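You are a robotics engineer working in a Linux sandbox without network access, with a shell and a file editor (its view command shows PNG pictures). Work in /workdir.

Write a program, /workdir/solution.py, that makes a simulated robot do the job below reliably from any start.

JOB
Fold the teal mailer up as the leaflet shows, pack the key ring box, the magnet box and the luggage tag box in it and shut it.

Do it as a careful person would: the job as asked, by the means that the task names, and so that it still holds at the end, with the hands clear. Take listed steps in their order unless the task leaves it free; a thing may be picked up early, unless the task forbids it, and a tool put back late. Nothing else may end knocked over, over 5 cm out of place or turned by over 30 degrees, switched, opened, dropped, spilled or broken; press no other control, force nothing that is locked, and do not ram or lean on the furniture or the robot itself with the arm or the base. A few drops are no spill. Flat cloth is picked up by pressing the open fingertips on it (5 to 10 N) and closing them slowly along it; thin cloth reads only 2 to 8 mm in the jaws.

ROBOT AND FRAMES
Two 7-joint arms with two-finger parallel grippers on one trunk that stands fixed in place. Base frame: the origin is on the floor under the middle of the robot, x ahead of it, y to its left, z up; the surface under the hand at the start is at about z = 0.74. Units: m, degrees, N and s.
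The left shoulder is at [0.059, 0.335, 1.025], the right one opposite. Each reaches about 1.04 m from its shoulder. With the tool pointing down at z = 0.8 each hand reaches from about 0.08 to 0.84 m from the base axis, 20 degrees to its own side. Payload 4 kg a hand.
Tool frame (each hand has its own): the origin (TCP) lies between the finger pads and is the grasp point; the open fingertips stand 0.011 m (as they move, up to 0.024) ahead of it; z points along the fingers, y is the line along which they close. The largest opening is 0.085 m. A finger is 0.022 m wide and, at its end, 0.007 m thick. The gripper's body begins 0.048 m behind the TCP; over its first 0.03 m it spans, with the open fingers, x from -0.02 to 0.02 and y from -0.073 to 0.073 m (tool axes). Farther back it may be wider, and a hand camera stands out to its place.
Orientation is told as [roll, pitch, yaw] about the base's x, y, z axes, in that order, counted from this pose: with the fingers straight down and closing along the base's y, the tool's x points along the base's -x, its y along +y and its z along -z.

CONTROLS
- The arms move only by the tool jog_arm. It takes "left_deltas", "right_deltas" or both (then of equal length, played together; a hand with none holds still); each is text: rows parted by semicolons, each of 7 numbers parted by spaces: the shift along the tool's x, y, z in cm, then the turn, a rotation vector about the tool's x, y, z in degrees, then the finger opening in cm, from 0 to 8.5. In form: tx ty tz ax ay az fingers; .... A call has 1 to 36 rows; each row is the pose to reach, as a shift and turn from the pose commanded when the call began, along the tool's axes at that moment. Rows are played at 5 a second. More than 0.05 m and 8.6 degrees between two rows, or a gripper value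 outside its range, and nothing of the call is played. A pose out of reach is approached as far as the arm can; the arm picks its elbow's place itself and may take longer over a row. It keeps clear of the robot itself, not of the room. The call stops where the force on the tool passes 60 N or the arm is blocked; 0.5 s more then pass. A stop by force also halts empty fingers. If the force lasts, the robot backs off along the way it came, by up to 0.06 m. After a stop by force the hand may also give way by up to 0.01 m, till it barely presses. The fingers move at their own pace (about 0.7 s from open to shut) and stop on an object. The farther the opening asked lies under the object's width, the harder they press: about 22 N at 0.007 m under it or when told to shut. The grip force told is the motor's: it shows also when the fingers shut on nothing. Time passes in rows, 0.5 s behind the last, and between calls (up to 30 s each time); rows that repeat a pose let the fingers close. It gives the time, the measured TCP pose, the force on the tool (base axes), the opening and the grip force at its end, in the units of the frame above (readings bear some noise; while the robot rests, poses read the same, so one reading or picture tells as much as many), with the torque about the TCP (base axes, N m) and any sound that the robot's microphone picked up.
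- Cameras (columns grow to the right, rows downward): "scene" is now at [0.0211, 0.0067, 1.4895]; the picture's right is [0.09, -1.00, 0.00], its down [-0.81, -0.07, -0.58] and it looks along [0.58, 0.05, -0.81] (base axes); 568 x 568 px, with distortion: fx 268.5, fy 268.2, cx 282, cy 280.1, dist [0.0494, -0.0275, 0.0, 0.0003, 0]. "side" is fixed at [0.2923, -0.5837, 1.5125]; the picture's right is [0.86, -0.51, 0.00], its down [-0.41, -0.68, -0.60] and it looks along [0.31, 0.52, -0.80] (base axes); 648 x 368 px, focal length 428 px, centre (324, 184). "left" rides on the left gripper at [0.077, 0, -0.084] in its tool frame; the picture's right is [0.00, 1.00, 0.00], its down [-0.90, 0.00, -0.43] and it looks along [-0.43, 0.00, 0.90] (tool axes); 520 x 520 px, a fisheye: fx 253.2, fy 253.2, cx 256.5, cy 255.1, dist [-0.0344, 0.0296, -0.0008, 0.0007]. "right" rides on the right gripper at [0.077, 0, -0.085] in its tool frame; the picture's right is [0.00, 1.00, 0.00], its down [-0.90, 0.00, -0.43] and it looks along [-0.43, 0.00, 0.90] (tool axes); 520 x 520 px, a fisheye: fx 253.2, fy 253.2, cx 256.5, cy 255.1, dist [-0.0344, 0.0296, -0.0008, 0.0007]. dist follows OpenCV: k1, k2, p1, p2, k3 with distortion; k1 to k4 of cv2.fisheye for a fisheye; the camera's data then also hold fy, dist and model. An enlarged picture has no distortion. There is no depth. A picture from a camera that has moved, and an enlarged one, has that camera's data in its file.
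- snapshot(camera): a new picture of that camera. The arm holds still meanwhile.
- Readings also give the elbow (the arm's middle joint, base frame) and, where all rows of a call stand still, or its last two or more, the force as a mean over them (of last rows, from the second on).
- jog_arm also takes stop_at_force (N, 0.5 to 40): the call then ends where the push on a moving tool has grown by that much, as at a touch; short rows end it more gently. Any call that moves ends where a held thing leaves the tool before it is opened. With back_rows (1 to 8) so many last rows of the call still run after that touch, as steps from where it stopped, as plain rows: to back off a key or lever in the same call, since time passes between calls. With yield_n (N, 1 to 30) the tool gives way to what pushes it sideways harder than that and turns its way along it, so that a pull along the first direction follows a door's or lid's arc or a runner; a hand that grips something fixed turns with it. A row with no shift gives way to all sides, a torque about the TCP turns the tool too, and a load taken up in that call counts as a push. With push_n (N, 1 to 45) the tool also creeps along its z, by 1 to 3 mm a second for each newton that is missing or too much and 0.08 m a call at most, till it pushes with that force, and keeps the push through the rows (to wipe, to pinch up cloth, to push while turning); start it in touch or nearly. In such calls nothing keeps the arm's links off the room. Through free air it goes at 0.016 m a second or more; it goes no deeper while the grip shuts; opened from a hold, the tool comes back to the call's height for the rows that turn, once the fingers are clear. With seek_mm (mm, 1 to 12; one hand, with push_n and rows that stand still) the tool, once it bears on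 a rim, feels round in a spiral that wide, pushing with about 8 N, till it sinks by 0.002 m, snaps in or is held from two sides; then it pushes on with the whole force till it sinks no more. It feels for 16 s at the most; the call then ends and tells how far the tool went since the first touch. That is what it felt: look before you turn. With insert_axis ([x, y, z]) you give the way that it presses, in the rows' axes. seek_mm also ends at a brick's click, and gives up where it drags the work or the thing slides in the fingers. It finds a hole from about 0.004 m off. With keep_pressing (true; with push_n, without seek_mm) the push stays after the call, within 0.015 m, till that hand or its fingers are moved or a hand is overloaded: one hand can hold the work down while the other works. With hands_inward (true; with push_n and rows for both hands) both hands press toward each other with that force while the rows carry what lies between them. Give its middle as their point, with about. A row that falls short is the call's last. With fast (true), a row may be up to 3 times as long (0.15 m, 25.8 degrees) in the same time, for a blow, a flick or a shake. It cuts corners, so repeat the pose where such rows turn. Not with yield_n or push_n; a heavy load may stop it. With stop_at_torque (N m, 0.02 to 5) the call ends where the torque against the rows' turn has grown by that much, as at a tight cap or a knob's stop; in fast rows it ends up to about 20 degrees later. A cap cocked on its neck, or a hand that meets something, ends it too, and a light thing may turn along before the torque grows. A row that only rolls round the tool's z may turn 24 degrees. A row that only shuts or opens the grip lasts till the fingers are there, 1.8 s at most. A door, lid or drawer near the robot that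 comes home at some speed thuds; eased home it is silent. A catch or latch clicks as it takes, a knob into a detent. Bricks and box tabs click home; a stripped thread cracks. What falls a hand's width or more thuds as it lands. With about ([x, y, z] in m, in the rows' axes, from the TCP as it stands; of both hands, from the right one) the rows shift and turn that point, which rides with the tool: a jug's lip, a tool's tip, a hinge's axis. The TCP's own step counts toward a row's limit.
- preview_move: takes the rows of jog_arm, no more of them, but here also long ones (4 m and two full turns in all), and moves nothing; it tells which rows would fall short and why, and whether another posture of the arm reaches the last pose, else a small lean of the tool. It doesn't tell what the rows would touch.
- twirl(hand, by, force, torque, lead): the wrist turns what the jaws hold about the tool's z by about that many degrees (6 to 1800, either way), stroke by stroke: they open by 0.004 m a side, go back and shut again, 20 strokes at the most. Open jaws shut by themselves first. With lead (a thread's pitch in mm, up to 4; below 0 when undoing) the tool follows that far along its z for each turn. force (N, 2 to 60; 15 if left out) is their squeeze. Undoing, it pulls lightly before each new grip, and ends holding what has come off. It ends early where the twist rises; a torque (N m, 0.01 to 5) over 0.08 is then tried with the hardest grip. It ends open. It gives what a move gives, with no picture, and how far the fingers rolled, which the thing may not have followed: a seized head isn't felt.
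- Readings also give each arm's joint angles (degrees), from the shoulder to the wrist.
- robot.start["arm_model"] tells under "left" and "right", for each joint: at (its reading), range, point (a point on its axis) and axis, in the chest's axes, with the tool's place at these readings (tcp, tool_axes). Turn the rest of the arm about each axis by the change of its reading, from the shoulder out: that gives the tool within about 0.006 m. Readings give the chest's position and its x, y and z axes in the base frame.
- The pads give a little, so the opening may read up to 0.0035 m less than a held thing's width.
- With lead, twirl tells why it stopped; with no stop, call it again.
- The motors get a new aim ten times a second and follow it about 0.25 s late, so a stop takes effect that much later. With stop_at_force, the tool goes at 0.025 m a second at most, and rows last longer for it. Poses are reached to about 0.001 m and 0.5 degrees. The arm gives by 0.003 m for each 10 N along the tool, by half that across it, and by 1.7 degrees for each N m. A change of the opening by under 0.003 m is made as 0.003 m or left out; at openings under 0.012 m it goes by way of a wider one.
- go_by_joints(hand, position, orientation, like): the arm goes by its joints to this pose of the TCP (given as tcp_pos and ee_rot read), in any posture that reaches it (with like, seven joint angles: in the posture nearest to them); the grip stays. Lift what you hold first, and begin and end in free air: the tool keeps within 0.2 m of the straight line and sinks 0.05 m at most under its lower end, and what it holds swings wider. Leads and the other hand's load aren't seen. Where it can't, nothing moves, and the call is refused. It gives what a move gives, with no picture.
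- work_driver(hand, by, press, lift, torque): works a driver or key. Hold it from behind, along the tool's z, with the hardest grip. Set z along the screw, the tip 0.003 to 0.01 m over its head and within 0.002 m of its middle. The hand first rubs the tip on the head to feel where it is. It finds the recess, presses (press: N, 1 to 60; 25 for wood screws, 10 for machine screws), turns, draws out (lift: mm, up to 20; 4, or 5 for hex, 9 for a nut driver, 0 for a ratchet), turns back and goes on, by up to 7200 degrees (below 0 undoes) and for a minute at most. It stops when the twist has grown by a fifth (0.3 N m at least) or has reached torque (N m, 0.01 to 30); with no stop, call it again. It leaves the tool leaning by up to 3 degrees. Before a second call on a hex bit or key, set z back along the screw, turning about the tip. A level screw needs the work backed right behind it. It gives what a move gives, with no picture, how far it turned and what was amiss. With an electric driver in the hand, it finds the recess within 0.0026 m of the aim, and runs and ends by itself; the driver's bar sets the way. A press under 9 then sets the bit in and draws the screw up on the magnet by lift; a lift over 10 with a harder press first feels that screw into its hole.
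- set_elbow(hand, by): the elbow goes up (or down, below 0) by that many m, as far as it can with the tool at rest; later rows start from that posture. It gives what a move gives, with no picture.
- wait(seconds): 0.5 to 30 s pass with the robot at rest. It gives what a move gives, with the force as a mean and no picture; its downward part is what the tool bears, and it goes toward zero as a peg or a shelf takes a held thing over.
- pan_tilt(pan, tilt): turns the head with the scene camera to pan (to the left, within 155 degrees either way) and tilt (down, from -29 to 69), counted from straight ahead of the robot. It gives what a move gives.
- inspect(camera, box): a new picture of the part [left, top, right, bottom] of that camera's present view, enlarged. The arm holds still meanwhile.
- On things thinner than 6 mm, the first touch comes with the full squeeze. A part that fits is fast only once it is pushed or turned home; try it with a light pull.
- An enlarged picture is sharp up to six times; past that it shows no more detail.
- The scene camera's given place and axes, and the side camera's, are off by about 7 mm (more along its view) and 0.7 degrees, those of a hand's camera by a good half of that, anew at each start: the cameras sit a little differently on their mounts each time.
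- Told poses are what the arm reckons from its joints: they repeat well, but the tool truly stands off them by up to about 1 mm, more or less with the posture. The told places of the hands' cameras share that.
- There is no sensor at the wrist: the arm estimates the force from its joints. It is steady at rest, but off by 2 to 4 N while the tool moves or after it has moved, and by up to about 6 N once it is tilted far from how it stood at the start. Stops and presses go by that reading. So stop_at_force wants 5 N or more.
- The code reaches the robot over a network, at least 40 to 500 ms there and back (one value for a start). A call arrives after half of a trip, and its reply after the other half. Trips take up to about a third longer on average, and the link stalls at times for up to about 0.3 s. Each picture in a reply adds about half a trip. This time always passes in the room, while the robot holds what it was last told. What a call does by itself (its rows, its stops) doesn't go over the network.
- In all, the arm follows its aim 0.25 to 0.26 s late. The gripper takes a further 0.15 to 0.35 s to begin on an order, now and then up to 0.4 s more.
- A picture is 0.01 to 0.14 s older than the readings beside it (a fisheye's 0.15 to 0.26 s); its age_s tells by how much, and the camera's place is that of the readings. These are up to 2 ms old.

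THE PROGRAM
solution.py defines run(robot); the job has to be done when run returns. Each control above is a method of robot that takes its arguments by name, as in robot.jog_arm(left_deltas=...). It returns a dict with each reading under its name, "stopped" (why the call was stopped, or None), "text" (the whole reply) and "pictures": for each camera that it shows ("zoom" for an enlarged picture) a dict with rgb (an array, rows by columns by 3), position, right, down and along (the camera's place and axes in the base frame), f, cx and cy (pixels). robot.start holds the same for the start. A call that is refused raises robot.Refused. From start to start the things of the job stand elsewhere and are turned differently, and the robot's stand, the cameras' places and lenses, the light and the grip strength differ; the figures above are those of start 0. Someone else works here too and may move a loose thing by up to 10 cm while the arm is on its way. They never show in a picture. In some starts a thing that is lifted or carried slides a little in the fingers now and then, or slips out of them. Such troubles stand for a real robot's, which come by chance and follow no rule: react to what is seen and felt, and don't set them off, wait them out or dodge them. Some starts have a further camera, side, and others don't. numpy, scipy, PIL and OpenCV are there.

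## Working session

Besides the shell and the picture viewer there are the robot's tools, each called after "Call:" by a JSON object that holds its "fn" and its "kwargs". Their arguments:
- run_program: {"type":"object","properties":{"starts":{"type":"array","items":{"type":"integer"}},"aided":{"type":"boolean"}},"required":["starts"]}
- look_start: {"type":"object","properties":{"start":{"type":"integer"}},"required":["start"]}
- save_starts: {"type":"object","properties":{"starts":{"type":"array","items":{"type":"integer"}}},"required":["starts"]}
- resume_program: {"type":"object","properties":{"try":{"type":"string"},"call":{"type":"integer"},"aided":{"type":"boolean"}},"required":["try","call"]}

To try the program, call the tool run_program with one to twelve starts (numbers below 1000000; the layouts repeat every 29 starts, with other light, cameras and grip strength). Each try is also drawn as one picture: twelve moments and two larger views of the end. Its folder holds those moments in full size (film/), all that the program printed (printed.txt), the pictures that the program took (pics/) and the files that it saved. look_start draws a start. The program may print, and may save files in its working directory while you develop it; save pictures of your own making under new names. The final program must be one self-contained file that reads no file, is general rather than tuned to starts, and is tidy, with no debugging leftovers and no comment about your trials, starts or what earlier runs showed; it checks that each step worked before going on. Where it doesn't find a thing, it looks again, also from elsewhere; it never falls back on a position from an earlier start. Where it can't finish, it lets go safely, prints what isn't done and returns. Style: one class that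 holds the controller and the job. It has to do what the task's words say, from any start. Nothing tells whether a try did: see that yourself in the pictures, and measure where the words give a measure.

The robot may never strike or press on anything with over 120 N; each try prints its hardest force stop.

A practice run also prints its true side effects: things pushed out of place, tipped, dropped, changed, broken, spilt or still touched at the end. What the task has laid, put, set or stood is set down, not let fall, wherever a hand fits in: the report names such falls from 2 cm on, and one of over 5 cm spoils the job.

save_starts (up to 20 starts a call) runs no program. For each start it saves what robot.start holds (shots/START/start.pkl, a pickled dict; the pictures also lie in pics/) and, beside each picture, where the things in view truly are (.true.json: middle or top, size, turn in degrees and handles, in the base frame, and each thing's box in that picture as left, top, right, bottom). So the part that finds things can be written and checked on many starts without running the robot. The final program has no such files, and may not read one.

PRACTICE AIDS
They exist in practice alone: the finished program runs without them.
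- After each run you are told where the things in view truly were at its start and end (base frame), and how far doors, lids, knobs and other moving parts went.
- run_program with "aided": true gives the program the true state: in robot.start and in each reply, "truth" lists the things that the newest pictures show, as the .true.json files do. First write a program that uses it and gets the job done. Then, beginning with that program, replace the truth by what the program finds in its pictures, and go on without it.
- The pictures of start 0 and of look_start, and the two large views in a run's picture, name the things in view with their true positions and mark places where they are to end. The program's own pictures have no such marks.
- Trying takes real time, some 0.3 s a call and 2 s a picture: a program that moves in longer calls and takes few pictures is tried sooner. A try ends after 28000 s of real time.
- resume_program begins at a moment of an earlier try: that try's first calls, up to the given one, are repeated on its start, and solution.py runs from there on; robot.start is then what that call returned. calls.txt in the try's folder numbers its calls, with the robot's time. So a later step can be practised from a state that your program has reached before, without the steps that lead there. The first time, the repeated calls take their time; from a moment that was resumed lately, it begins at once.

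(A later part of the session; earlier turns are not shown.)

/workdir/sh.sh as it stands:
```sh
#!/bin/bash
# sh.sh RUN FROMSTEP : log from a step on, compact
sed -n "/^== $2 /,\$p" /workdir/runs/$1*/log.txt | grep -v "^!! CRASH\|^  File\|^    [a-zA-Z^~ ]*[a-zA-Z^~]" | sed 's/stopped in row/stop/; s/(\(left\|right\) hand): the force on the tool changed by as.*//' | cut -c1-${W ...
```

```bash
cd /workdir && W=165; export W; ./sh.sh 051_start4 21 | sed -n '8,48p' | grep -v "right tip"; echo; ./sh.sh 051_start7 20 | head -24 | grep -v "left tip"; echo; ./sh.sh 051_start9 21 | sed -n '8,38p' | grep -v "right tip"
```

```text
 look 348 x1 [489. -52. -90.] err [1.  0.9 0. ] q 0.99 {} tilt 0 | bw=90 fw=89 lbe=87 lfe=92 low=38 rbe=89 rfe=89 riw=85 row=90 rwt=95
 look 349 x1 [489. -52. -90.] err [1. 1. 0.] q 0.99 {} tilt 0 | bw=90 fw=89 lbe=87 lfe=92 low=38 rbe=89 rfe=89 riw=85 row=90 rwt=95
   350 jog left tip [-283.1   -6.8  148.2] F [-0.4  0.   0.4] w 59.6 q [-33  31 -44 108   2  43 173]  
   351 elbow [ 236.1  453.  1386.9] -> [ 236.9  453.  1386.9]  [ 0.1 -0.   0.2]
   352 jog left tip [-215.3   -6.    78.5] F [-1.2  1.6 -0.6] w 59.6 q [-24  42 -46 111  20  30 150]  
   353 elbow [ 310.7  446.9 1342.1] -> [ 297.1  390.  1366.9]  [-0.8  0.2 -0.3]
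   354 jog left tip [-136.3   -6.5  107.3] F [-1.6 -0.1 -0.9] w 59.6 q [ -5  35 -34 106   4  32 155]  
   355 jog left tip [-84.3  20.1  82.6] F [-0.3  0.5  1.4] w 60.0 q [ 37  32   4 120  12  -4 134]  
   356 jog left tip [-79.8  29.4  62.9] F [-0.7 -1.1  0.6] w 60.0 q [ 54  38  20 125   4 -19 134]  
   361 jog left tip [-84.7  27.2  24.7] F [-0.2 -2.3  1.7] w 31.3 q [ 73  48  37 118  -5  -3 133]  
   362 jog left tip [-92.3  27.8  23.4] F [-1.9 -1.6  7.6] w 21.2 q [ 72  48  36 119  -4  -5 133]  
   363 jog left tip [-93.2  27.7  23.7] F [-0.7 -1.7  6.8] w 18.4 q [ 72  48  36 119  -4  -5 133]  
   364 jog left tip [-94.7  29.   13.9] F [-2.3  2.1 34.2] w 14.7 q [ 72  49  36 118  -4  -5 132]  
   365 jog left tip [-93.5  28.4  13. ] F [-3.   2.2 31.1] w 14.0 q [ 70  48  35 118  -3  -4 133]  
   366 jog left tip [-93.5  28.4  12.7] F [-6.4  3.7 40.6] w 13.6 q [ 70  48  34 118  -3  -4 132]  
   367 jog left tip [-92.3  28.7  12.1] F [-5.7  1.3 35.8] w 12.9 q [ 69  48  34 117  -3  -3 132]  
   368 jog left tip [-91.8  29.6  11.8] F [-4.1  1.5 45.7] w 12.4 q [ 69  48  34 117  -3  -3 132]  
   369 jog left tip [-90.6  29.6  13. ] F [-2.8  2.  42. ] w 30.4 q [ 69  48  34 118  -3  -4 132]  
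   370 jog left tip [-94.8  24.2  79.1] F [ 0.6 -0.6 -1.7] w 30.4 q [ 75  40  41 118   0   5 132]  
   371 jog left tip [-189.3  -39.4  170.3] F [-1.4  0.3 -0.7] w 30.4 q [ 51  26  36 100 -17  59 131]  
   372 jog left tip [-189.2  -40.2  237.2] F [-0.1 -0.7 -1.3] w 30.4 q [ 53  21  38  93 -14  70 128]  
   373 go_ left tip [-391.6 -140.3  315.9] F [ 0.4 -1.5 -1.1] w 30.4 q [-26  -2 -22 102  -1  80  94]  
!! TROUBLE 373 roll the left side wall in | the left tab did not click
 look 374 x1 [487. -49. -91.] err [ 1.9  1.4 -0. ] q 0.72 {} tilt 0 | bw=90 fw=89 lbe=90 lfe=90 liw=107 low=90 lwt=70 rbe=89 rfe=89 riw=85 row=90 rwt=95
 look 377 x1 [487. -49. -91.] err [ 1.9  1.3 -0.2] q 0.69 {} tilt 0 | bw=90 fw=89 lbe=90 lfe=90 liw=107 low=90 lwt=70 rbe=89 rfe=89 riw=85 row=90 rwt=95
 look 381 x1 [487.  -49.  -90.9] err [ 1.9  1.4 -0.3] q 0.68 {'lfe': (103, 90), 'low': (36, 90)} tilt 0 | bw=90 fw=89 lbe=90 lfe=90 liw=108 low=90 lwt=70 rbe=89 rfe=
 look 382 x1 [487.  -49.  -90.9] err [ 1.9  1.6 -0.3] q 0.89 {'lfe': (103, 90), 'low': (90, 90)} tilt 0 | bw=90 fw=89 lbe=90 lfe=90 liw=108 low=90 lwt=70 rbe=89 rfe=
   383 jog left tip [-284.2   -5.4  148.5] F [-1.   0.5  0.3] w 60.5 q [-33  32 -44 106   3  44 174]  
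   384 elbow [ 241.9  456.2 1382. ] -> [ 242.   455.  1382.9]  [ 0.3 -0.2  0.1]
   385 jog left tip [-216.1   -4.9   79.7] F [-0.2  0.4  0.7] w 60.5 q [-26  44 -50 110  24  33 149]  
   386 elbow [ 315.1  461.  1333.1] -> [ 303.1  411.1 1358.9]  [ 0.1 -0.3 -0.9]

== 20 roll the right side wall in (call 372)
 look 373 x1 [490. -51. -90.] err [ 1.4 -0.2  0.5] q 0.98 {} tilt 0 | bw=92 fw=91 lbe=89 lfe=92 low=38 rbe=88 rfe=90 row=38
 look 374 x1 [490. -51. -90.] err [ 1.4 -0.1  0.6] q 0.97 {} tilt 0 | bw=92 fw=91 lbe=89 lfe=92 low=38 rbe=88 rfe=90 row=38
   375 jog right tip [135.8  -5.3 109.2] F [-0.1 -2.2 -0.8] w 60.5 q [-34  45 -61 109  31  40 143]  
   376 jog right tip [79.4 30.7 65.1] F [-0.3 -1.2  0.9] w 60.8 q [ 40  36  23 134  26 -30 128]  
   381 jog right tip [92.1 29.4 25.1] F [-0.9  2.2  7.7] w 18.9 q [ 59  44  36 131  12 -20 130]  
   382 jog right tip [92.5 29.3 25.1] F [-0.4  1.9  8.1] w 17.9 q [ 59  45  36 131  12 -20 130]  
   383 jog right tip [93.9 30.4 14.3] F [-6.1 -2.3 31.2] w 15.2 q [ 59  47  36 131  11 -22 129]  
   384 jog right tip [93.7 29.7 13.5] F [-2.4 -1.9 28.8] w 14.4 q [ 58  46  35 130  12 -20 129]  
   385 jog right tip [93.8 29.3 12.9] F [-4.2 -2.5 42.5] w 14.4 q [ 58  46  34 130  13 -19 129]  
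   386 jog right tip [93.8 29.4 12.8] F [-2.7 -2.3 43. ] w 13.7 q [ 58  46  34 130  13 -19 129]  
   387 jog right tip [94.3 29.5 12.6] F [-8.  -3.9 41.4] w 12.7 q [ 58  46  34 130  13 -18 129]  
   388 jog right tip [93.6 29.6 13.4] F [-6.6 -2.7 44.3] w 30.0 q [ 58  46  34 130  13 -20 129]  
   389 jog right tip [94.8 26.  83.1] F [ 1.2 -0.8 -1.9] w 30.0 q [ 63  34  40 130  15  -8 130]  
   390 jog right tip [190.  -40.2 170.7] F [-1.7  0.4 -1.2] w 30.0 q [ 27  20  19 105  -8  56 136]  
   391 jog right tip [190.  -40.3 236.6] F [-0.1  0.9 -0.5] w 30.0 q [ 27  16  19  98  -6  68 134]  
   392 go_ right tip [ 287.4 -144.5  316.3] F [ 0.6  0.3 -1.1] w 30.0 q [-26  -2 -23 102  -1  80  93]  
!! TROUBLE 392 roll the right side wall in | the right tab did not click
 look 393 x1 [487. -53. -88.] err [ 2.5 -1.3 -0.2] q 0.77 {'rbe': (77, 90), 'row': (37, 90)} tilt 0 | bw=91 fw=91 lbe=89 lfe=92 low=38 rbe=90 rfe=90 riw=106 row=90 r

 look 344 x1 [495. -50. -88.] err [2.5 0.1 0.3] q 0.97 {} tilt 0 | bw=88 fw=89 lbe=85 lfe=89 low=38 lw=8 rbe=89 rfe=89 riw=85 row=90 rwt=94 rw=3
 look 345 x1 [495. -50. -88.] err [2.4 0.1 0.3] q 0.97 {} tilt 0 | bw=88 fw=89 lbe=85 lfe=89 low=38 lw=8 rbe=89 rfe=89 riw=85 row=90 rwt=94 rw=3
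   346 jog left tip [-283.    -6.9  148.4] F [ 0.9 -0.6  2. ] w 60.8 q [-33  30 -44 109   2  42 171]  
   347 jog left tip [-215.5   -6.4   79.1] F [1.8 0.3 1.5] w 60.8 q [-23  41 -46 112  21  29 148]  
   348 jog left tip [-135.5   -6.2  111.6] F [2.5 1.1 3.7] w 63.3 q [-12  38 -46 107  19  32 139]  
   349 jog left tip [-84.2  20.4  90.3] F [0.9 2.4 9.3] w 66.4 q [ 40  31   8 119  32  -2 110]  
   350 jog left tip [-86.5  25.6  77.3] F [-7.8  9.6 24.7] w 72.4 q [ 62  38  31 124  22 -12 112]  
   356 jog left tip [-85.3  26.6  24.9] F [-0.7  1.6  1.5] w 30.4 q [ 74  48  38 116  17   0 110]  
   357 jog left tip [-95.6  26.3  19.8] F [-0.8  1.6  0.9] w 10.0 q [ 73  49  38 118  17  -2 110]  
   358 jog left tip [-95.5  26.2  20.6] F [-0.9  2.   0.5] w 0.0 q [ 73  49  38 118  17  -2 110]  
   359 jog left tip [-95.1  26.3   6. ] F [-7.3  5.1 31.2] w 0.0 q [ 74  52  39 118  16  -5 108]  
   360 jog left tip [-91.6  26.7   5.7] F [-7.8  0.9 28.8] w 10.4 q [ 74  52  39 118  16  -5 108]  
   361 jog left tip [-91.8  26.8   5.6] F [-9.5  3.6 39.6] w 10.8 q [ 74  52  39 118  16  -5 108]  
   362 jog left tip [-92.8  26.6   6. ] F [-10.    4.   41.3] w 2.4 q [ 74  52  39 118  16  -6 108]  
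   363 jog left tip [-92.8  26.5   6. ] F [-10.7   5.5  43.9] w 2.4 q [ 74  52  39 118  16  -6 108]  
   364 jog left tip [-86.2  29.1   3.2] F [-2.5 -1.5 32.8] w 34.4 q [ 74  52  39 117  16  -6 108]  
   365 jog left tip [-95.   27.2  43.3] F [-1.1 -0.3 -0.1] w 30.0 q [ 73  45  38 117  20   1 109] stop 3 (left hand): the held thing left the tool; the comman 
   366 jog left tip [-93.6  25.6  96.8] F [0.8 1.6 0.5] w 30.0 q [ 75  38  39 117  22   8 110]  
   367 jog left tip [-189.3  -39.5  170.3] F [ 1.  -0.4 -0.5] w 30.0 q [ 40  24  19  99  -9  58 121]  
   368 jog left tip [-189.4  -39.8  236.8] F [-0.3  0.1  0.1] w 30.0 q [ 40  20  19  92  -7  69 119]  
   369 go_ left tip [-395.7 -131.2  316. ] F [ 0.4 -0.4  0.5] w 30.0 q [-24  -2 -21 102  -1  80  94]  
!! TROUBLE 369 roll the left side wall in | the left tab did not click
 look 372 x3 [ 457. -228. -107.] err [ 3.3 -0.6  1.3] q 0.90 {} tilt 0 | bw=89 fw=89 lbe=85 lfe=88 liw=-35 low=31 lwt=51 lw=9 rbe=89 rfe=89 riw=85 row=90 rwt=94 rw=3
 look 374 x1 [ 457. -228. -107.] err [ 3.4 -0.8  1.4] q 0.88 {} tilt 0 | bw=89 fw=89 lbe=85 lfe=88 liw=-35 low=31 lwt=51 lw=9 rbe=89 rfe=89 riw=85 row=90 rwt=94 rw=3
```

```bash
cd /workdir && ls && wc -l src/*.py dev/aid.py && cat src/1_head.py src/4_move.py
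```

```text
build.sh
dev
last.sh
lg.sh
m.png
m1.png
mk.py
mont.py
pics
runs
sh.sh
shots
solution.py
src
src_v1
start0
  117 src/1_head.py
  265 src/2_see.py
  101 src/3_boxes.py
  174 src/4_move.py
  239 src/5_prepare.py
  269 src/6_fold.py
  203 src/7_finish.py
  107 dev/aid.py
 1475 total
"""Folds the teal mailer as its leaflet shows, packs the three gift boxes and shuts it.

Lengths are in mm and angles in degrees. The mailer's frame has its origin on the table under the
middle of the mailer's floor, X to the right, Y toward the lid and Z up. A pose is a tuple of the
TCP's place, the tool's axes (both in the base frame) and the opening of the jaws.
"""
import re
from collections import namedtuple
from contextlib import suppress

import cv2
import numpy as np
from scipy.optimize import least_squares
from scipy.spatial.transform import Rotation

TABLE = 740.0
HANDS = ('left', 'right')
OTHER = {'left': 'right', 'right': 'left'}
SIDE = {'left': -1, 'right': 1}
FINGERS_DOWN = np.diag([-1.0, 1.0, -1.0])
UP = np.array([0.0, 0.0, 1.0])
SQUARE = -90.0  # the mailer's yaw when its front faces the robot
STATION_Y = -50.0  # where across the table the mailer is folded
PACKING_LEANS = (10, 16)
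BOX_HEIGHT = 16.0
BOXES = {'key ring box': (50.0, 80.0), 'magnet box': (55.0, 80.0), 'luggage tag box': (52.0, 84.0)}

# Each box's top: the card's colour, the bands of its picture (upper edge, colour) and the white spot in it.
LABELS = {
    'key ring box': ((110, 107, 106), [(35, (100, 76, 74)), (23, (40, 34, 38)), (5, (40, 40, 48))], (0, 2, 11)),
    'magnet box': ((114, 78, 44), [(35, (130, 98, 66)), (14, (88, 54, 72)), (2, (48, 38, 56))], (4.5, 21.5, 5.5)),
    'luggage tag box': ((38, 65, 44), [(36.5, (62, 90, 110)), (15, (55, 80, 48)), (0, (24, 46, 28))], (5, 21.5, 5.5)),
}

# The flat blank: each panel's parent, a point on its crease, the crease's axis and its outline.
MIDDLE_PANELS = {
    'floor': (None, (0, 51.5), (-1, 0), [(-98.2, -51.5), (98.2, -51.5), (98.2, 51.5), (-98.2, 51.5)]),
    'front wall': ('floor', (0, -51.5), (-1, 0), [(-95, -51.5), (-95, -114.7), (-11, -114.7), (-8, -107), (0, -103.7),
                                                  (8, -107), (11, -114.7), (95, -114.7), (95, -51.5)]),
    'back wall': ('floor', (0, 51.5), (1, 0), [(-95, 51.5), (95, 51.5), (95, 114.5), (-95, 114.5)]),
    'lid': ('back wall', (0, 114.5), (1, 0), [(-87, 114.5), (87, 114.5), (87, 214.3), (-87, 214.3)]),
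    'flap': ('lid', (0, 214.3), (1, 0), [(-82, 214.3), (82, 214.3), (82, 251), (76, 264.5), (63, 270.3), (-63, 270.3),
                                         (-76, 264.5), (-82, 251)]),
}
RIGHT_PANELS = {
    'front ear': ('front wall', (95, 0), (0, -1), [(95, -112.5), (118, -110.5), (141.5, -97), (141.5, -57.5),
                                                   (138, -54), (95, -54)]),
    'back ear': ('back wall', (95, 0), (0, -1), [(95, 54), (138, 54), (141.5, 57.5), (141.5, 97), (118, 110.5),
                                                 (95, 112.5)]),
    'wing': ('lid', (87, 0), (0, -1), [(87, 117.5), (100, 120.5), (114, 129), (127, 141.5), (140, 158), (140, 188),
                                       (87, 207.5)]),
    'outer wall': ('floor', (98.2, 0), (0, -1), [(98.2, -52.5), (161.3, -52.5), (161.3, 52.5), (98.2, 52.5)]),
    'wall top': ('outer wall', (161.3, 0), (0, -1), [(161.3, -48.5), (168.1, -48.5), (168.1, 48.5), (161.3, 48.5)]),
    'inner wall': ('wall top', (168.1, 0), (0, -1), [(168.1, -48.3), (228, -45.3), (228, -11), (231, -9), (231, 9),
                                                     (228, 11), (228, 45.3), (168.1, 48.3)]),
}

# How the right hand stands while it pushes a panel round: the panel's angle, the camera's bearing, the lean to X and Y.
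EAR_POSTURES = {
    'back': [(0, 190, 50, 0), (45, 200, 48, -10), (90, 235, 38, -16), (130, 260, 28, -20), (170, 270, 22, -22)],
    'front': [(0, 170, 35, 0), (90, 190, 22, 0), (130, 230, 22, 3), (170, 262, 20, 3)],
}
WING_POSTURES = [(0, 270, 22, 0), (60, 270, 20, -8), (110, 270, 14, -12), (170, 270, 8, -16)]

# A box in the jaws: the bearing of the hand's camera, the hand's lean and the fingertips' height on the box.
Grip = namedtuple('Grip', 'name hand camera lean height')


def sin(angle):
    return np.sin(np.radians(angle))


def cos(angle):
    return np.cos(np.radians(angle))


def wrap(angle, period=360):
    return (angle + period / 2) % period - period / 2


def unit(vectors):
    return vectors / (np.linalg.norm(vectors, axis=-1, keepdims=True) + 1e-12)


def turn(x=0.0, y=0.0, z=0.0):
    """The matrix of a rotation vector."""
    return cv2.Rodrigues(np.radians([x, y, z]))[0]


def rotation_vector(matrix):
    return np.degrees(Rotation.from_matrix(matrix).as_rotvec())


class MailerJob:
    """The controller, the eyes and the steps of the job."""

    class Trouble(Exception):
        """A step did not work."""

    def __init__(self, robot):
        self.robot = robot
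        self.reading = robot.start
        self.aim = {hand: self.measured(hand) for hand in HANDS}
        self.mounts = {camera: np.zeros(6) for camera in ('scene',) + HANDS}
        self.whites = {}
        self.overview = None
        self.prints = []
        self.left_edge = 580.0
        self.place = np.array([450.0, 0.0, SQUARE])
        self.boxes = {}
        self.handled = set()
        self.packed = []
        self.loose = []
        self.carrying = None
        self.clicked = False
        self.pressing = dict.fromkeys(HANDS, False)
        self.build_model()

    # ------------------------------------------------------------------ moving the arms

    def measured(self, hand):
        axes = Rotation.from_euler('xyz', self.reading[hand + '_ee_rot'], degrees=True).as_matrix() @ FINGERS_DOWN
        return 1000 * np.array(self.reading[hand + '_tcp_pos']), axes, min(1000 * self.reading[hand + '_opening'], 85)

    def resync(self, hand):
        """Counts the next rows from where the hand is; the jaws keep their order."""
        self.aim[hand] = (*self.measured(hand)[:2], self.aim[hand][2])

    def call(self, control, **arguments):
        try:
            self.reading = getattr(self.robot, control)(**arguments)
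        except self.robot.Refused as refusal:
            raise self.Trouble(f'{control} was refused: {refusal}')
        self.clicked |= 'click' in str(self.reading.get('heard'))
        return self.reading

    def deltas(self, hand, rows):
        """Poses as the text that jog_arm takes."""
        place, axes, _ = self.aim[hand]
        return ';'.join(' '.join(f'{value:.3f}' for value in (
            *((to - place) @ axes / 10), *rotation_vector(axes.T @ turned), np.clip(opening / 10, 0, 8.5)))
            for to, turned, opening in rows)

    def tuck_elbow(self):
        """Raises the left elbow when it comes near the room's wall."""
        if 1000 * self.reading['left_elbow'][1] > self.left_edge - 160:
            with suppress(self.Trouble):
                self.call('set_elbow', hand='left', by=0.2)

    def play(self, hand, rows, **options):
        """Plays poses as rows of jog_arm and tells whether a touch that was asked for ended them."""
        by_wall = hand == 'left' and not options and not self.pressing[hand]
        count = 12 if by_wall else 36
        while rows:
            if by_wall:
                self.tuck_elbow()
            batch, rows = rows[:count], rows[count:]
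            stopped = self.call('jog_arm', **{hand + '_deltas': self.deltas(hand, batch)}, **options)['stopped']
            self.aim[hand] = batch[-1]
            if stopped or 'push_n' in options:
                self.resync(hand)
                self.pressing[hand] = not stopped
            if stopped and 'held thing' in stopped:
                if self.carrying:
                    name, self.carrying = self.carrying.name, None
                    raise self.Trouble(f'the {name} slipped out of the jaws')
                rest = batch[int(re.search(r'row (\d+)', stopped).group(1)) - 1:]
                rows = self.between(self.aim[hand], rest[0]) + rest[1:] + rows
            elif stopped and 'stop_at_force' in options:
                return True
            elif stopped:
                raise self.Trouble(stopped)
            else:
                place, axes, _ = self.measured(hand)
                give = 5 + 0.8 * np.linalg.norm(self.reading[hand + '_wrist_force']) + 20 * self.pressing[hand]
                if (np.linalg.norm(place - self.aim[hand][0]) > give
                        or np.linalg.norm(rotation_vector(axes.T @ self.aim[hand][1])) > 6):
                    self.resync(hand)
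                    raise self.Trouble(f'the {hand} hand fell short')
        return False

    @staticmethod
    def between(start, end, step=40):
        """Rows on the straight way from one pose to another."""
        swing = rotation_vector(start[1].T @ end[1])
        count = int(max(np.linalg.norm(end[0] - start[0]) / step, np.linalg.norm(swing) / 8) + 0.999) or 1
        return [(start[0] + (end[0] - start[0]) * k / count, start[1] @ turn(*swing * k / count), end[2])
                for k in range(1, count + 1)]

    def move(self, hand, *poses, step=40, **options):
        rows = []
        for start, end in zip((self.aim[hand],) + poses, poses):
            rows += self.between(start, end, step)
        return self.play(hand, rows, **options)

    def touch(self, hand, pose, force=8):
        """Creeps toward the pose until the hand meets something."""
        if not self.move(hand, pose, step=2, stop_at_force=force):
            raise self.Trouble(f'the {hand} hand met nothing where it should')

    def press(self, hand, force, poses=None, way=-UP, step=40):
        """Pushes along a way, on the spot or through poses, and keeps the push afterwards."""
        self.move(hand, *(poses or [self.aim[hand]] * 5), step=step, push_n=force, keep_pressing=True,
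                  insert_axis=[float(v) for v in way @ self.aim[hand][1]])

    def jaws(self, hand, opening, rows=5):
        self.move(hand, *[(*self.aim[hand][:2], opening)] * rows)

    def rise(self, hand, height):
        place, axes, opening = self.aim[hand]
        self.move(hand, (place + height * UP, axes, opening))
        self.resync(hand)
        self.pressing[hand] = False

    def home_pose(self, hand):
        return np.array([350.0, -340.0 * SIDE[hand], 1080.0]), self.upright(90 * SIDE[hand]), self.aim[hand][2]

    def go_home(self, hand):
        """Takes the hand up and aside, out of the head camera's view, with the elbow tucked in."""
        place, axes, opening = self.home_pose(hand)
        if np.linalg.norm(self.aim[hand][0] - place) < 5:
            return
        climb = TABLE + 260 - self.aim[hand][0][2]
        if climb > 0 or self.pressing[hand]:
            self.rise(hand, max(climb, 20))
        angles = Rotation.from_matrix(axes @ FINGERS_DOWN).as_euler('xyz', degrees=True)
        self.call('go_by_joints', hand=hand, position=[float(v) for v in place / 1000],
                  orientation=[float(v) for v in angles], like=[-25, 2, -25, 100, 0, 80, 90])
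        self.resync(hand)

    def let_go(self):
        """Backs both hands out of whatever they are doing; a box goes back to where it was taken."""
        if self.carrying:
            hand, box = self.carrying.hand, self.boxes[self.carrying.name]
            place, axes, opening = self.aim[hand]
            if np.linalg.norm(place[:2] - box[:2]) > 60:
                self.move(hand, (np.r_[place[:2], TABLE + 100], axes, opening), self.carried(box, 80, 90 * SIDE[hand]))
            self.set_down(box, 90 * SIDE[hand])
        for hand in sorted(HANDS, key=self.pressing.get):
            if np.linalg.norm(self.aim[hand][0] - self.home_pose(hand)[0]) < 5:
                continue
            place, axes, opening = self.measured(hand)
            if self.reading[hand + '_finger_force'] > 5 and opening > 2:
                self.jaws(hand, opening + 12)
            if place[2] < TABLE + 260:
                self.move(hand, (place - 70 * axes[:, 2], axes, self.aim[hand][2]))
            self.go_home(hand)

    # ------------------------------------------------------------------ poses

    @staticmethod
    def upright(camera):
        """The tool's axes with the fingers down and the hand's camera toward this bearing."""
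        return turn(z=camera - 180) @ FINGERS_DOWN

    @staticmethod
    def tips(opening, offset=(0, 0, 0)):
        """A point of the tool, given by its offset from the middle between the fingertips."""
        return np.add(offset, [0, 0, np.sqrt(57.5 ** 2 - (opening / 2 - 5.7) ** 2) - 33])

    def tips_at(self, xyz, axes, opening=0, offset=(0, 0, 0)):
        """The pose that has the fingertips at a point; point and axes are in the mailer's frame."""
        axes = self.axes @ axes
        return self.point(*xyz) - axes @ self.tips(opening, offset), axes, opening

    def tips_now(self, hand, offset=(0, 0, 0)):
        place, axes, opening = self.measured(hand)
        return self.local(place + axes @ self.tips(opening, offset))

    def pose(self, hand, xyz, camera, lean=(0, 0), opening=0, offset=(0, 0, 0)):
        """A pose as the right hand takes it, leaning toward X and Y; it is mirrored for the left hand."""
        sign = SIDE[hand]
        axes = turn(-lean[1], sign * lean[0]) @ self.upright(90 + sign * (camera - 90))
        return self.tips_at(np.multiply(xyz, (sign, 1, 1)), axes, opening, np.multiply(offset, (1, sign, 1)))

    @staticmethod
    def blend(keys, count):
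        """Evenly spaced values along a list of key values."""
        keys = np.array(keys, float)
        return np.transpose([np.interp(np.linspace(0, len(keys) - 1, count), range(len(keys)), k) for k in keys.T])

    def against(self, hand, spot, normal, table, angle, lowest=None):
        """The pose in which the shut fingers just touch a panel's face; the table gives camera and lean by angle."""
        camera, *lean = (np.interp(angle, np.array(table)[:, 0], column) for column in np.array(table).T[1:])
        corners = np.array([(x, y, 0) for x in (-11, 11) for y in (-6.3, 6.3)]
                           + [(x, y, -8) for x in (-8, 8) for y in (-13, 13)])
        corners = corners @ (turn(-lean[1], lean[0]) @ self.upright(camera)).T
        spot = spot + (1.5 - np.min(corners @ normal)) * normal
        if lowest is not None:
            spot[2] = lowest - corners[:, 2].min()
        return self.pose(hand, spot, camera, lean)
```

```bash
cd /workdir && cat src/6_fold.py
```

```text
    # ------------------------------------------------------------------ folding

    @staticmethod
    def on_arc(length, angle, lean, up):
        """Where a finger meets a rising panel: at its edge, that far up the finger, or with the tip on its face."""
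        if angle + lean > 90:
            length, up = length - up, 0
        return dict(y=-length * cos(angle) - 1.5 * sin(angle), z=1.5 + length * sin(angle) - 1.5 * cos(angle),
                    lean=lean, up=up)

    def pusher(self, origin, heading, opening=0, face=1, sign=1):
        """Poses for pushing with the fingers' narrow side, in a crease's frame whose y runs across the crease."""
        frame = turn(z=heading)

        def pose(y, z, lean=0, up=0, roll=0, yaw=0, finger=0):
            beside = sign * finger * (opening / 2 + 3)
            axes = frame @ turn(z=sign * yaw) @ turn(x=lean) @ turn(y=sign * roll) @ self.upright(90 * face)
            return self.tips_at(np.array([*origin, 0]) + frame @ [beside, y, z], axes, opening,
                                (11 * face, beside * face, -up))
        return pose

    def raise_flat(self, hand, origin, heading, length, angle, lean_at, push, climb):
        """Lifts a flat panel's edge by friction, pressing on it with each finger in turn, and swings it up."""
        sign, frame, opening = SIDE[hand], turn(z=heading), 40
        pose, roll = self.pusher(origin, heading, opening, sign=sign), np.degrees(np.arcsin(climb / (opening + 12)))
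        inward = self.axes @ frame[:, 1]

        def felt(finger, up=0):
            return (self.tips_now(hand, (11, sign * finger * (opening / 2 + 3), -up)) - [*origin, 0]) @ frame

        self.move(hand, pose(-length - 10, 80, yaw=-4, finger=-1), pose(-length - 7, 6, yaw=-4, finger=-1))
        self.move(hand, pose(-length - 7, -4, yaw=-4, finger=-1), step=2, stop_at_force=5)
        low = max(felt(0)[2], -1.5)
        self.move(hand, pose(-length - 1, low, yaw=-4, finger=-1), step=2)
        self.press(hand, push, [self.aim[hand]] * 6, inward)
        y = felt(-1)[1]
        self.press(hand, push, [pose(y, low + climb * t, roll=roll * t, yaw=-4, finger=-1)
                                for t in np.linspace(0, 1, 7)[1:]], inward)
        y = felt(-1)[1]
        self.press(hand, push, [pose(y, low + climb, roll=roll, yaw=yaw, finger=-1) for yaw in (-2, 0, 2, 4)], inward)
        first = np.degrees((climb - 2) / length)
        gap = felt(1, climb - 2)[1] + length * cos(first) + 1.5 * sin(first)
        if abs(gap) > 6:
            raise self.Trouble('the finger lost the edge')
        pose = self.pusher(origin + gap * frame[:2, 1], heading, opening, sign=sign)
        rows = [pose(**self.on_arc(length, first + 20 * t, lean_at(first + 20 * t) * t, climb - 2 + (14 - climb) * t),
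                     roll=roll * (1 - t), yaw=4 * (1 - t), finger=1) for t in np.linspace(0, 1, 11)[1:]]
        rows += [pose(**self.on_arc(length, a, lean_at(a), 12))
                 for a in np.linspace(first + 20, angle, int((angle - first - 20) / 4) + 2)[1:]]
        self.move(hand, *rows)
        return rows

    def check_fold(self, crease, least):
        if abs(self.folds[crease]) < least:
            raise self.Trouble(f'the {crease} stands at only {self.folds[crease]:.0f} degrees')

    def crease_back(self):
        """Breaks the back crease by lifting the floor against the held back wall."""
        self.look({'back wall': (-60, 60)})
        if abs(self.folds['back wall']) < 12:
            self.hold('left', lambda z: self.pose('left', (20, 83, z), 90, (30, 0)), 30, hover=70)
            self.move('right', self.pose('right', (200, -60, 140), 90, opening=40))
            rows = self.raise_flat('right', (0, 51.5), 0, 166.2, 68, lambda a: np.clip((a - 10) / 3, 0, 15), 6, 12)
            self.move('right', *rows[:-15:-1], self.pose('right', (0, -150, 60), 90, opening=40))
            self.go_home('right')
            self.rise('left', 50)
            self.move('left', self.pose('left', (20, 20, 100), 90, (30, 0)))
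            self.folds['back wall'] = -25
            self.look({'back wall': (-60, 60)})
            self.check_fold('back wall', 12)

    def crease_front(self):
        self.look({'front wall': (0, 75)})
        if self.folds['front wall'] < 24:
            self.hold('left', lambda z: self.pose('left', (15, 0, z), 90, (30, 0)), 35, hover=70)
            self.move('right', self.pose('right', (200, -60, 140), 90, opening=40))
            self.raise_flat('right', (0, -51.5), 0, 63.2, 80, lambda a: 8, 8, 9)
            self.move('right', self.pose('right', (0, -135, 50), 90, opening=40))
            self.go_home('right')
            self.folds['front wall'] = 40
            self.look({'front wall': (0, 75)})
            self.check_fold('front wall', 24)
        self.go_home('left')

    def overfold(self, crease, sweep, first, most, least, wanted, scans=None):
        """Folds a crease well past square until it springs back no farther than to the least angle."""
        angle = first
        for seconds in (6, 12, 25):
            sweep(angle, seconds)
            self.folds[crease] = wanted
            self.look({crease: (30, 125), **(scans or {})})
            if self.folds[crease] >= least:
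                return
            angle = min(angle + (wanted - self.folds[crease]) / 0.8, most)
        self.check_fold(crease, least - 10)

    def hold_side_panel(self):
        if not self.pressing['left']:
            self.move('left', self.pose('left', (200, 0, 200), 100, opening=64))
        self.hold('left', lambda z: self.pose('left', (166, 0, z), 0, (15, 0), 64), 38)

    def sweep_back_wall(self, angle, seconds):
        pose, start = self.pusher((-30, 51.5), 180), max(self.folds['back wall'] - 12, 8)

        def behind(length, a, up=0, lean=None):
            return pose(**self.on_arc(length, a, np.clip(0.36 * a - 13, -8, 25) if lean is None else lean, up), roll=-30)

        entry = behind(226, start, 15)
        raised = [behind(218.8, a, 15) for a in np.linspace(start, 122, int((122 - start) / 4) + 2)]
        lowered = [behind(190, 122), behind(55, 122)]
        over = [behind(55, a, lean=25 - 0.4 * (a - 122)) for a in np.linspace(122, angle, 10)]
        self.move('right', self.pose('right', (200, 130, 270), 240), (entry[0] + 70 * UP, *entry[1:]), entry, *raised)
        self.move('right', *lowered, step=15)
        self.move('right', *over, step=4)
        self.call('wait', seconds=seconds + 4)
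        leave = behind(226, 66, 15)
        self.move('right', *over[::-2], *lowered[::-1], *[behind(218.8, a, 15) for a in range(120, 66, -6)], leave,
                  (leave[0] + 50 * UP, *leave[1:]), step=20)
        self.go_home('right')

    def sweep_front_wall(self, angle, seconds):
        pose, start = self.pusher((-35, -51.5), 0, face=-1), min(self.folds['front wall'], 60) - 16
        entry = pose(**self.on_arc(70, start, 6, 10))
        rows = [pose(**self.on_arc(63.2, a, 6, 10)) for a in np.linspace(start, angle, int((angle - start) / 4))]
        outside = self.pose('right', (-35, -130, 90), 270)
        self.move('right', self.pose('right', (150, -100, 200), 240), outside, entry)
        self.move('right', *rows, step=5)
        self.call('wait', seconds=seconds + 4)
        self.move('right', *rows[:8:-2], outside, step=20)
        self.go_home('right')

    def stand_wall(self, crease, sweep):
        self.hold_side_panel()
        self.look({crease: (9, 110)})
        if self.folds[crease] < 80:
            ears = {f'{hand} {crease.split()[0]} ear': (-45, 10) for hand in HANDS}
            self.overfold(crease, sweep, 158, 164, 80, 88, ears)

    def move_tray(self, leeway=30):
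        """Slides the mailer by its front wall to where the hands have room all round it, unless it is near there."""
        station = np.array([min(self.far - 190, 490), STATION_Y, SQUARE])

        def astride(z, opening):
            return self.pose('right', (25, -51.5, z), 180, opening=opening)

        for _ in range(4):
            for hand in HANDS:
                self.go_home(hand)
            self.look()
            if np.linalg.norm((self.place - station) * [1, 1, 3]) < leeway:
                return
            self.move('right', self.pose('right', (150, -70, 200), 180, opening=45), astride(110, 45))
            if self.look() > 8:
                continue
            self.move('right', astride(40, 45), *[astride(40, 0)] * 6)
            self.place = station.copy()
            self.move('right', astride(40, 0), step=8)
            self.move('right', *[astride(40, 30)] * 4, astride(120, 30), self.pose('right', (150, -70, 200), 180, opening=30))
        raise self.Trouble('the mailer does not follow the hand')

    def hold_floor(self, hand):
        if not self.pressing[hand]:
            self.move_tray()
            self.move(hand, self.pose(hand, (150, -40, 170), 230, (13, 0)))
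        self.hold(hand, lambda z: self.pose(hand, (26, -8, z), 270, (10, -6)), 30)

    def leave_floor(self, hand):
        self.rise(hand, 110)
        self.move(hand, self.pose(hand, (190, -40, 170), 230, (13, 0)))
        self.go_home(hand)

    def fold_ear(self, hand, end):
        crease, sign = f'{hand} {end} ear', 1 if end == 'back' else -1

        def pose(angle):
            inside, outside = max(angle, 0), min(angle, 0)
            spot = np.array([95 + 31 * cos(inside) - 37 * (1 - cos(outside)),
                             sign * (51.5 - 31 * sin(inside) - 46.5 * sin(outside)), 0])
            return self.against(hand, spot, np.array([sin(inside), sign * cos(inside), 0]), EAR_POSTURES[end], angle, 7)

        def sweep(angle, seconds):
            rows = [pose(a) for a in np.linspace(-60, angle, 37)]
            place, axes, _ = rows[0]
            self.move(hand, *[(place + self.axes @ [SIDE[hand] * x, 10 * sign, z], axes, 0)
                              for x, z in ((70, 110), (40, 30))], rows[0])
            self.move(hand, *rows, step=8)
            self.call('wait', seconds=seconds)
            self.move(hand, *rows[:19:-1], self.pose(hand, (170, 0, 40), 200, (40, 0)), step=12)
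            self.move(hand, self.pose(hand, (260, -20, 90), 190, (30, 0)))
            self.go_home(hand)

        self.hold_floor(OTHER[hand])
        self.look({crease: (-45, 110)})
        if self.folds[crease] < 84:
            self.overfold(crease, sweep, 156, 166, 84, 92)

    def crease_side(self, hand):
        crease = f'{hand} outer wall'
        self.hold_floor(OTHER[hand])
        self.look({crease: (0, 75)})
        if self.folds[crease] < 27:
            self.raise_flat(hand, (98.2 * SIDE[hand], 0), 90 * SIDE[hand], 129.8, 88, lambda a: 20, 6, 12)
            self.move(hand, self.pose(hand, (240, 0, 130), 180, (10, 0), 40))
            self.go_home(hand)
            self.folds[crease] = 45
            self.look({crease: (0, 75)})
            self.check_fold(crease, 27)

    def square_walls(self):
        """Pushes the front and back walls upright again, which lowers their ears under the side walls' tops."""
        def before(y, z):
            return self.pose('right', (70, y, z), 270, (25, -6), offset=(-11, 0, 0))

        def behind(y, z):
            return self.pose('right', (45 + 0.4 * (z - 205), y, z), 180, (20, 0))

        self.hold_floor('left')
        for _ in range(2):
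            for crease, pose, start, end, z in (('front wall', before, -85, -49.5, 52),
                                                ('back wall', behind, 88 + 219 * cos(self.folds['back wall']), 46, 205)):
                if self.folds[crease] < 82:
                    self.move('right', self.pose('right', (200, start, z + 90), 225, (15, 0)), pose(start, z + 50),
                              pose(start, z))
                    self.move('right', pose(end, z), step=5)
                    self.call('wait', seconds=3)
                    self.move('right', pose(start, z), pose(start, z + 50), step=15)
                    self.go_home('right')
                    self.folds[crease] = 86
                    self.look({crease: (66, 96)})

    def roll_side(self, hand):
        """Stands a side wall up, rolls its inner half over the ears and presses its tab home with the palm."""
        def pose(x, z, lean, opening=60, face=6.3, up=0, bow=0):
            return self.pose(hand, (x, -17 + 36 * bow, z), 270, (lean, -4 - 31 * bow), opening, (11, opening / 2 + face, -up))

        def standing(angle):
            length, up = (119.8, 0) if angle > 70 else (129.8, 10)
            return pose(98.2 + length * cos(angle) + 1.5 * sin(angle), 1.5 + length * sin(angle), 20, face=9, up=up)

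        def tipping(angle):
            return pose(98.2 + 54 * cos(angle) + 2 * sin(angle), 64.6 + 54 * sin(angle) - 2 * cos(angle),
                        20 - (angle - 90) / 18, bow=(angle - 90) / 90)

        def hanging(angle):
            x = 91.4 - 50 * cos(angle) - 1.5 * sin(angle)
            return pose(x, 64.6 - 50 * sin(angle) + 1.5 * cos(angle), max(0, 15 - angle / 2), 100.5 - x, 0, bow=1)

        self.hold_floor(OTHER[hand])
        self.look({f'{hand} outer wall': (20, 90)})
        self.move(hand, pose(250, 160, 20), pose(235, 50, 20, up=10), *[standing(a) for a in range(22, 91, 4)])
        self.move(hand, *[tipping(a) for a in range(90, 181, 6)], step=10)
        self.leave_floor(OTHER[hand])
        self.clicked = False
        self.move(hand, *[hanging(a) for a in range(0, 91, 6)], step=10)
        for force, opening in ((32, 0), (40, 10), (44, 0)):
            if not self.clicked:
                self.jaws(hand, opening)
                self.press(hand, force, [self.aim[hand]] * 8)
        self.jaws(hand, 30)
        self.rise(hand, 90)
        self.move(hand, self.pose(hand, (190, -40, 170), 230, opening=30))
        self.go_home(hand)
        if not self.clicked:
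            raise self.Trouble(f'the {hand} tab did not click')
        locked = ['front wall', 'back wall'] * (hand == 'left') + [
            f'{hand} {part}' for part in ('outer wall', 'wall top', 'inner wall', 'front ear', 'back ear')]
        self.folds.update(dict.fromkeys(['front wall', 'back wall'] + locked, 90.0))
        self.loose = [crease for crease in self.loose if crease not in locked]
```

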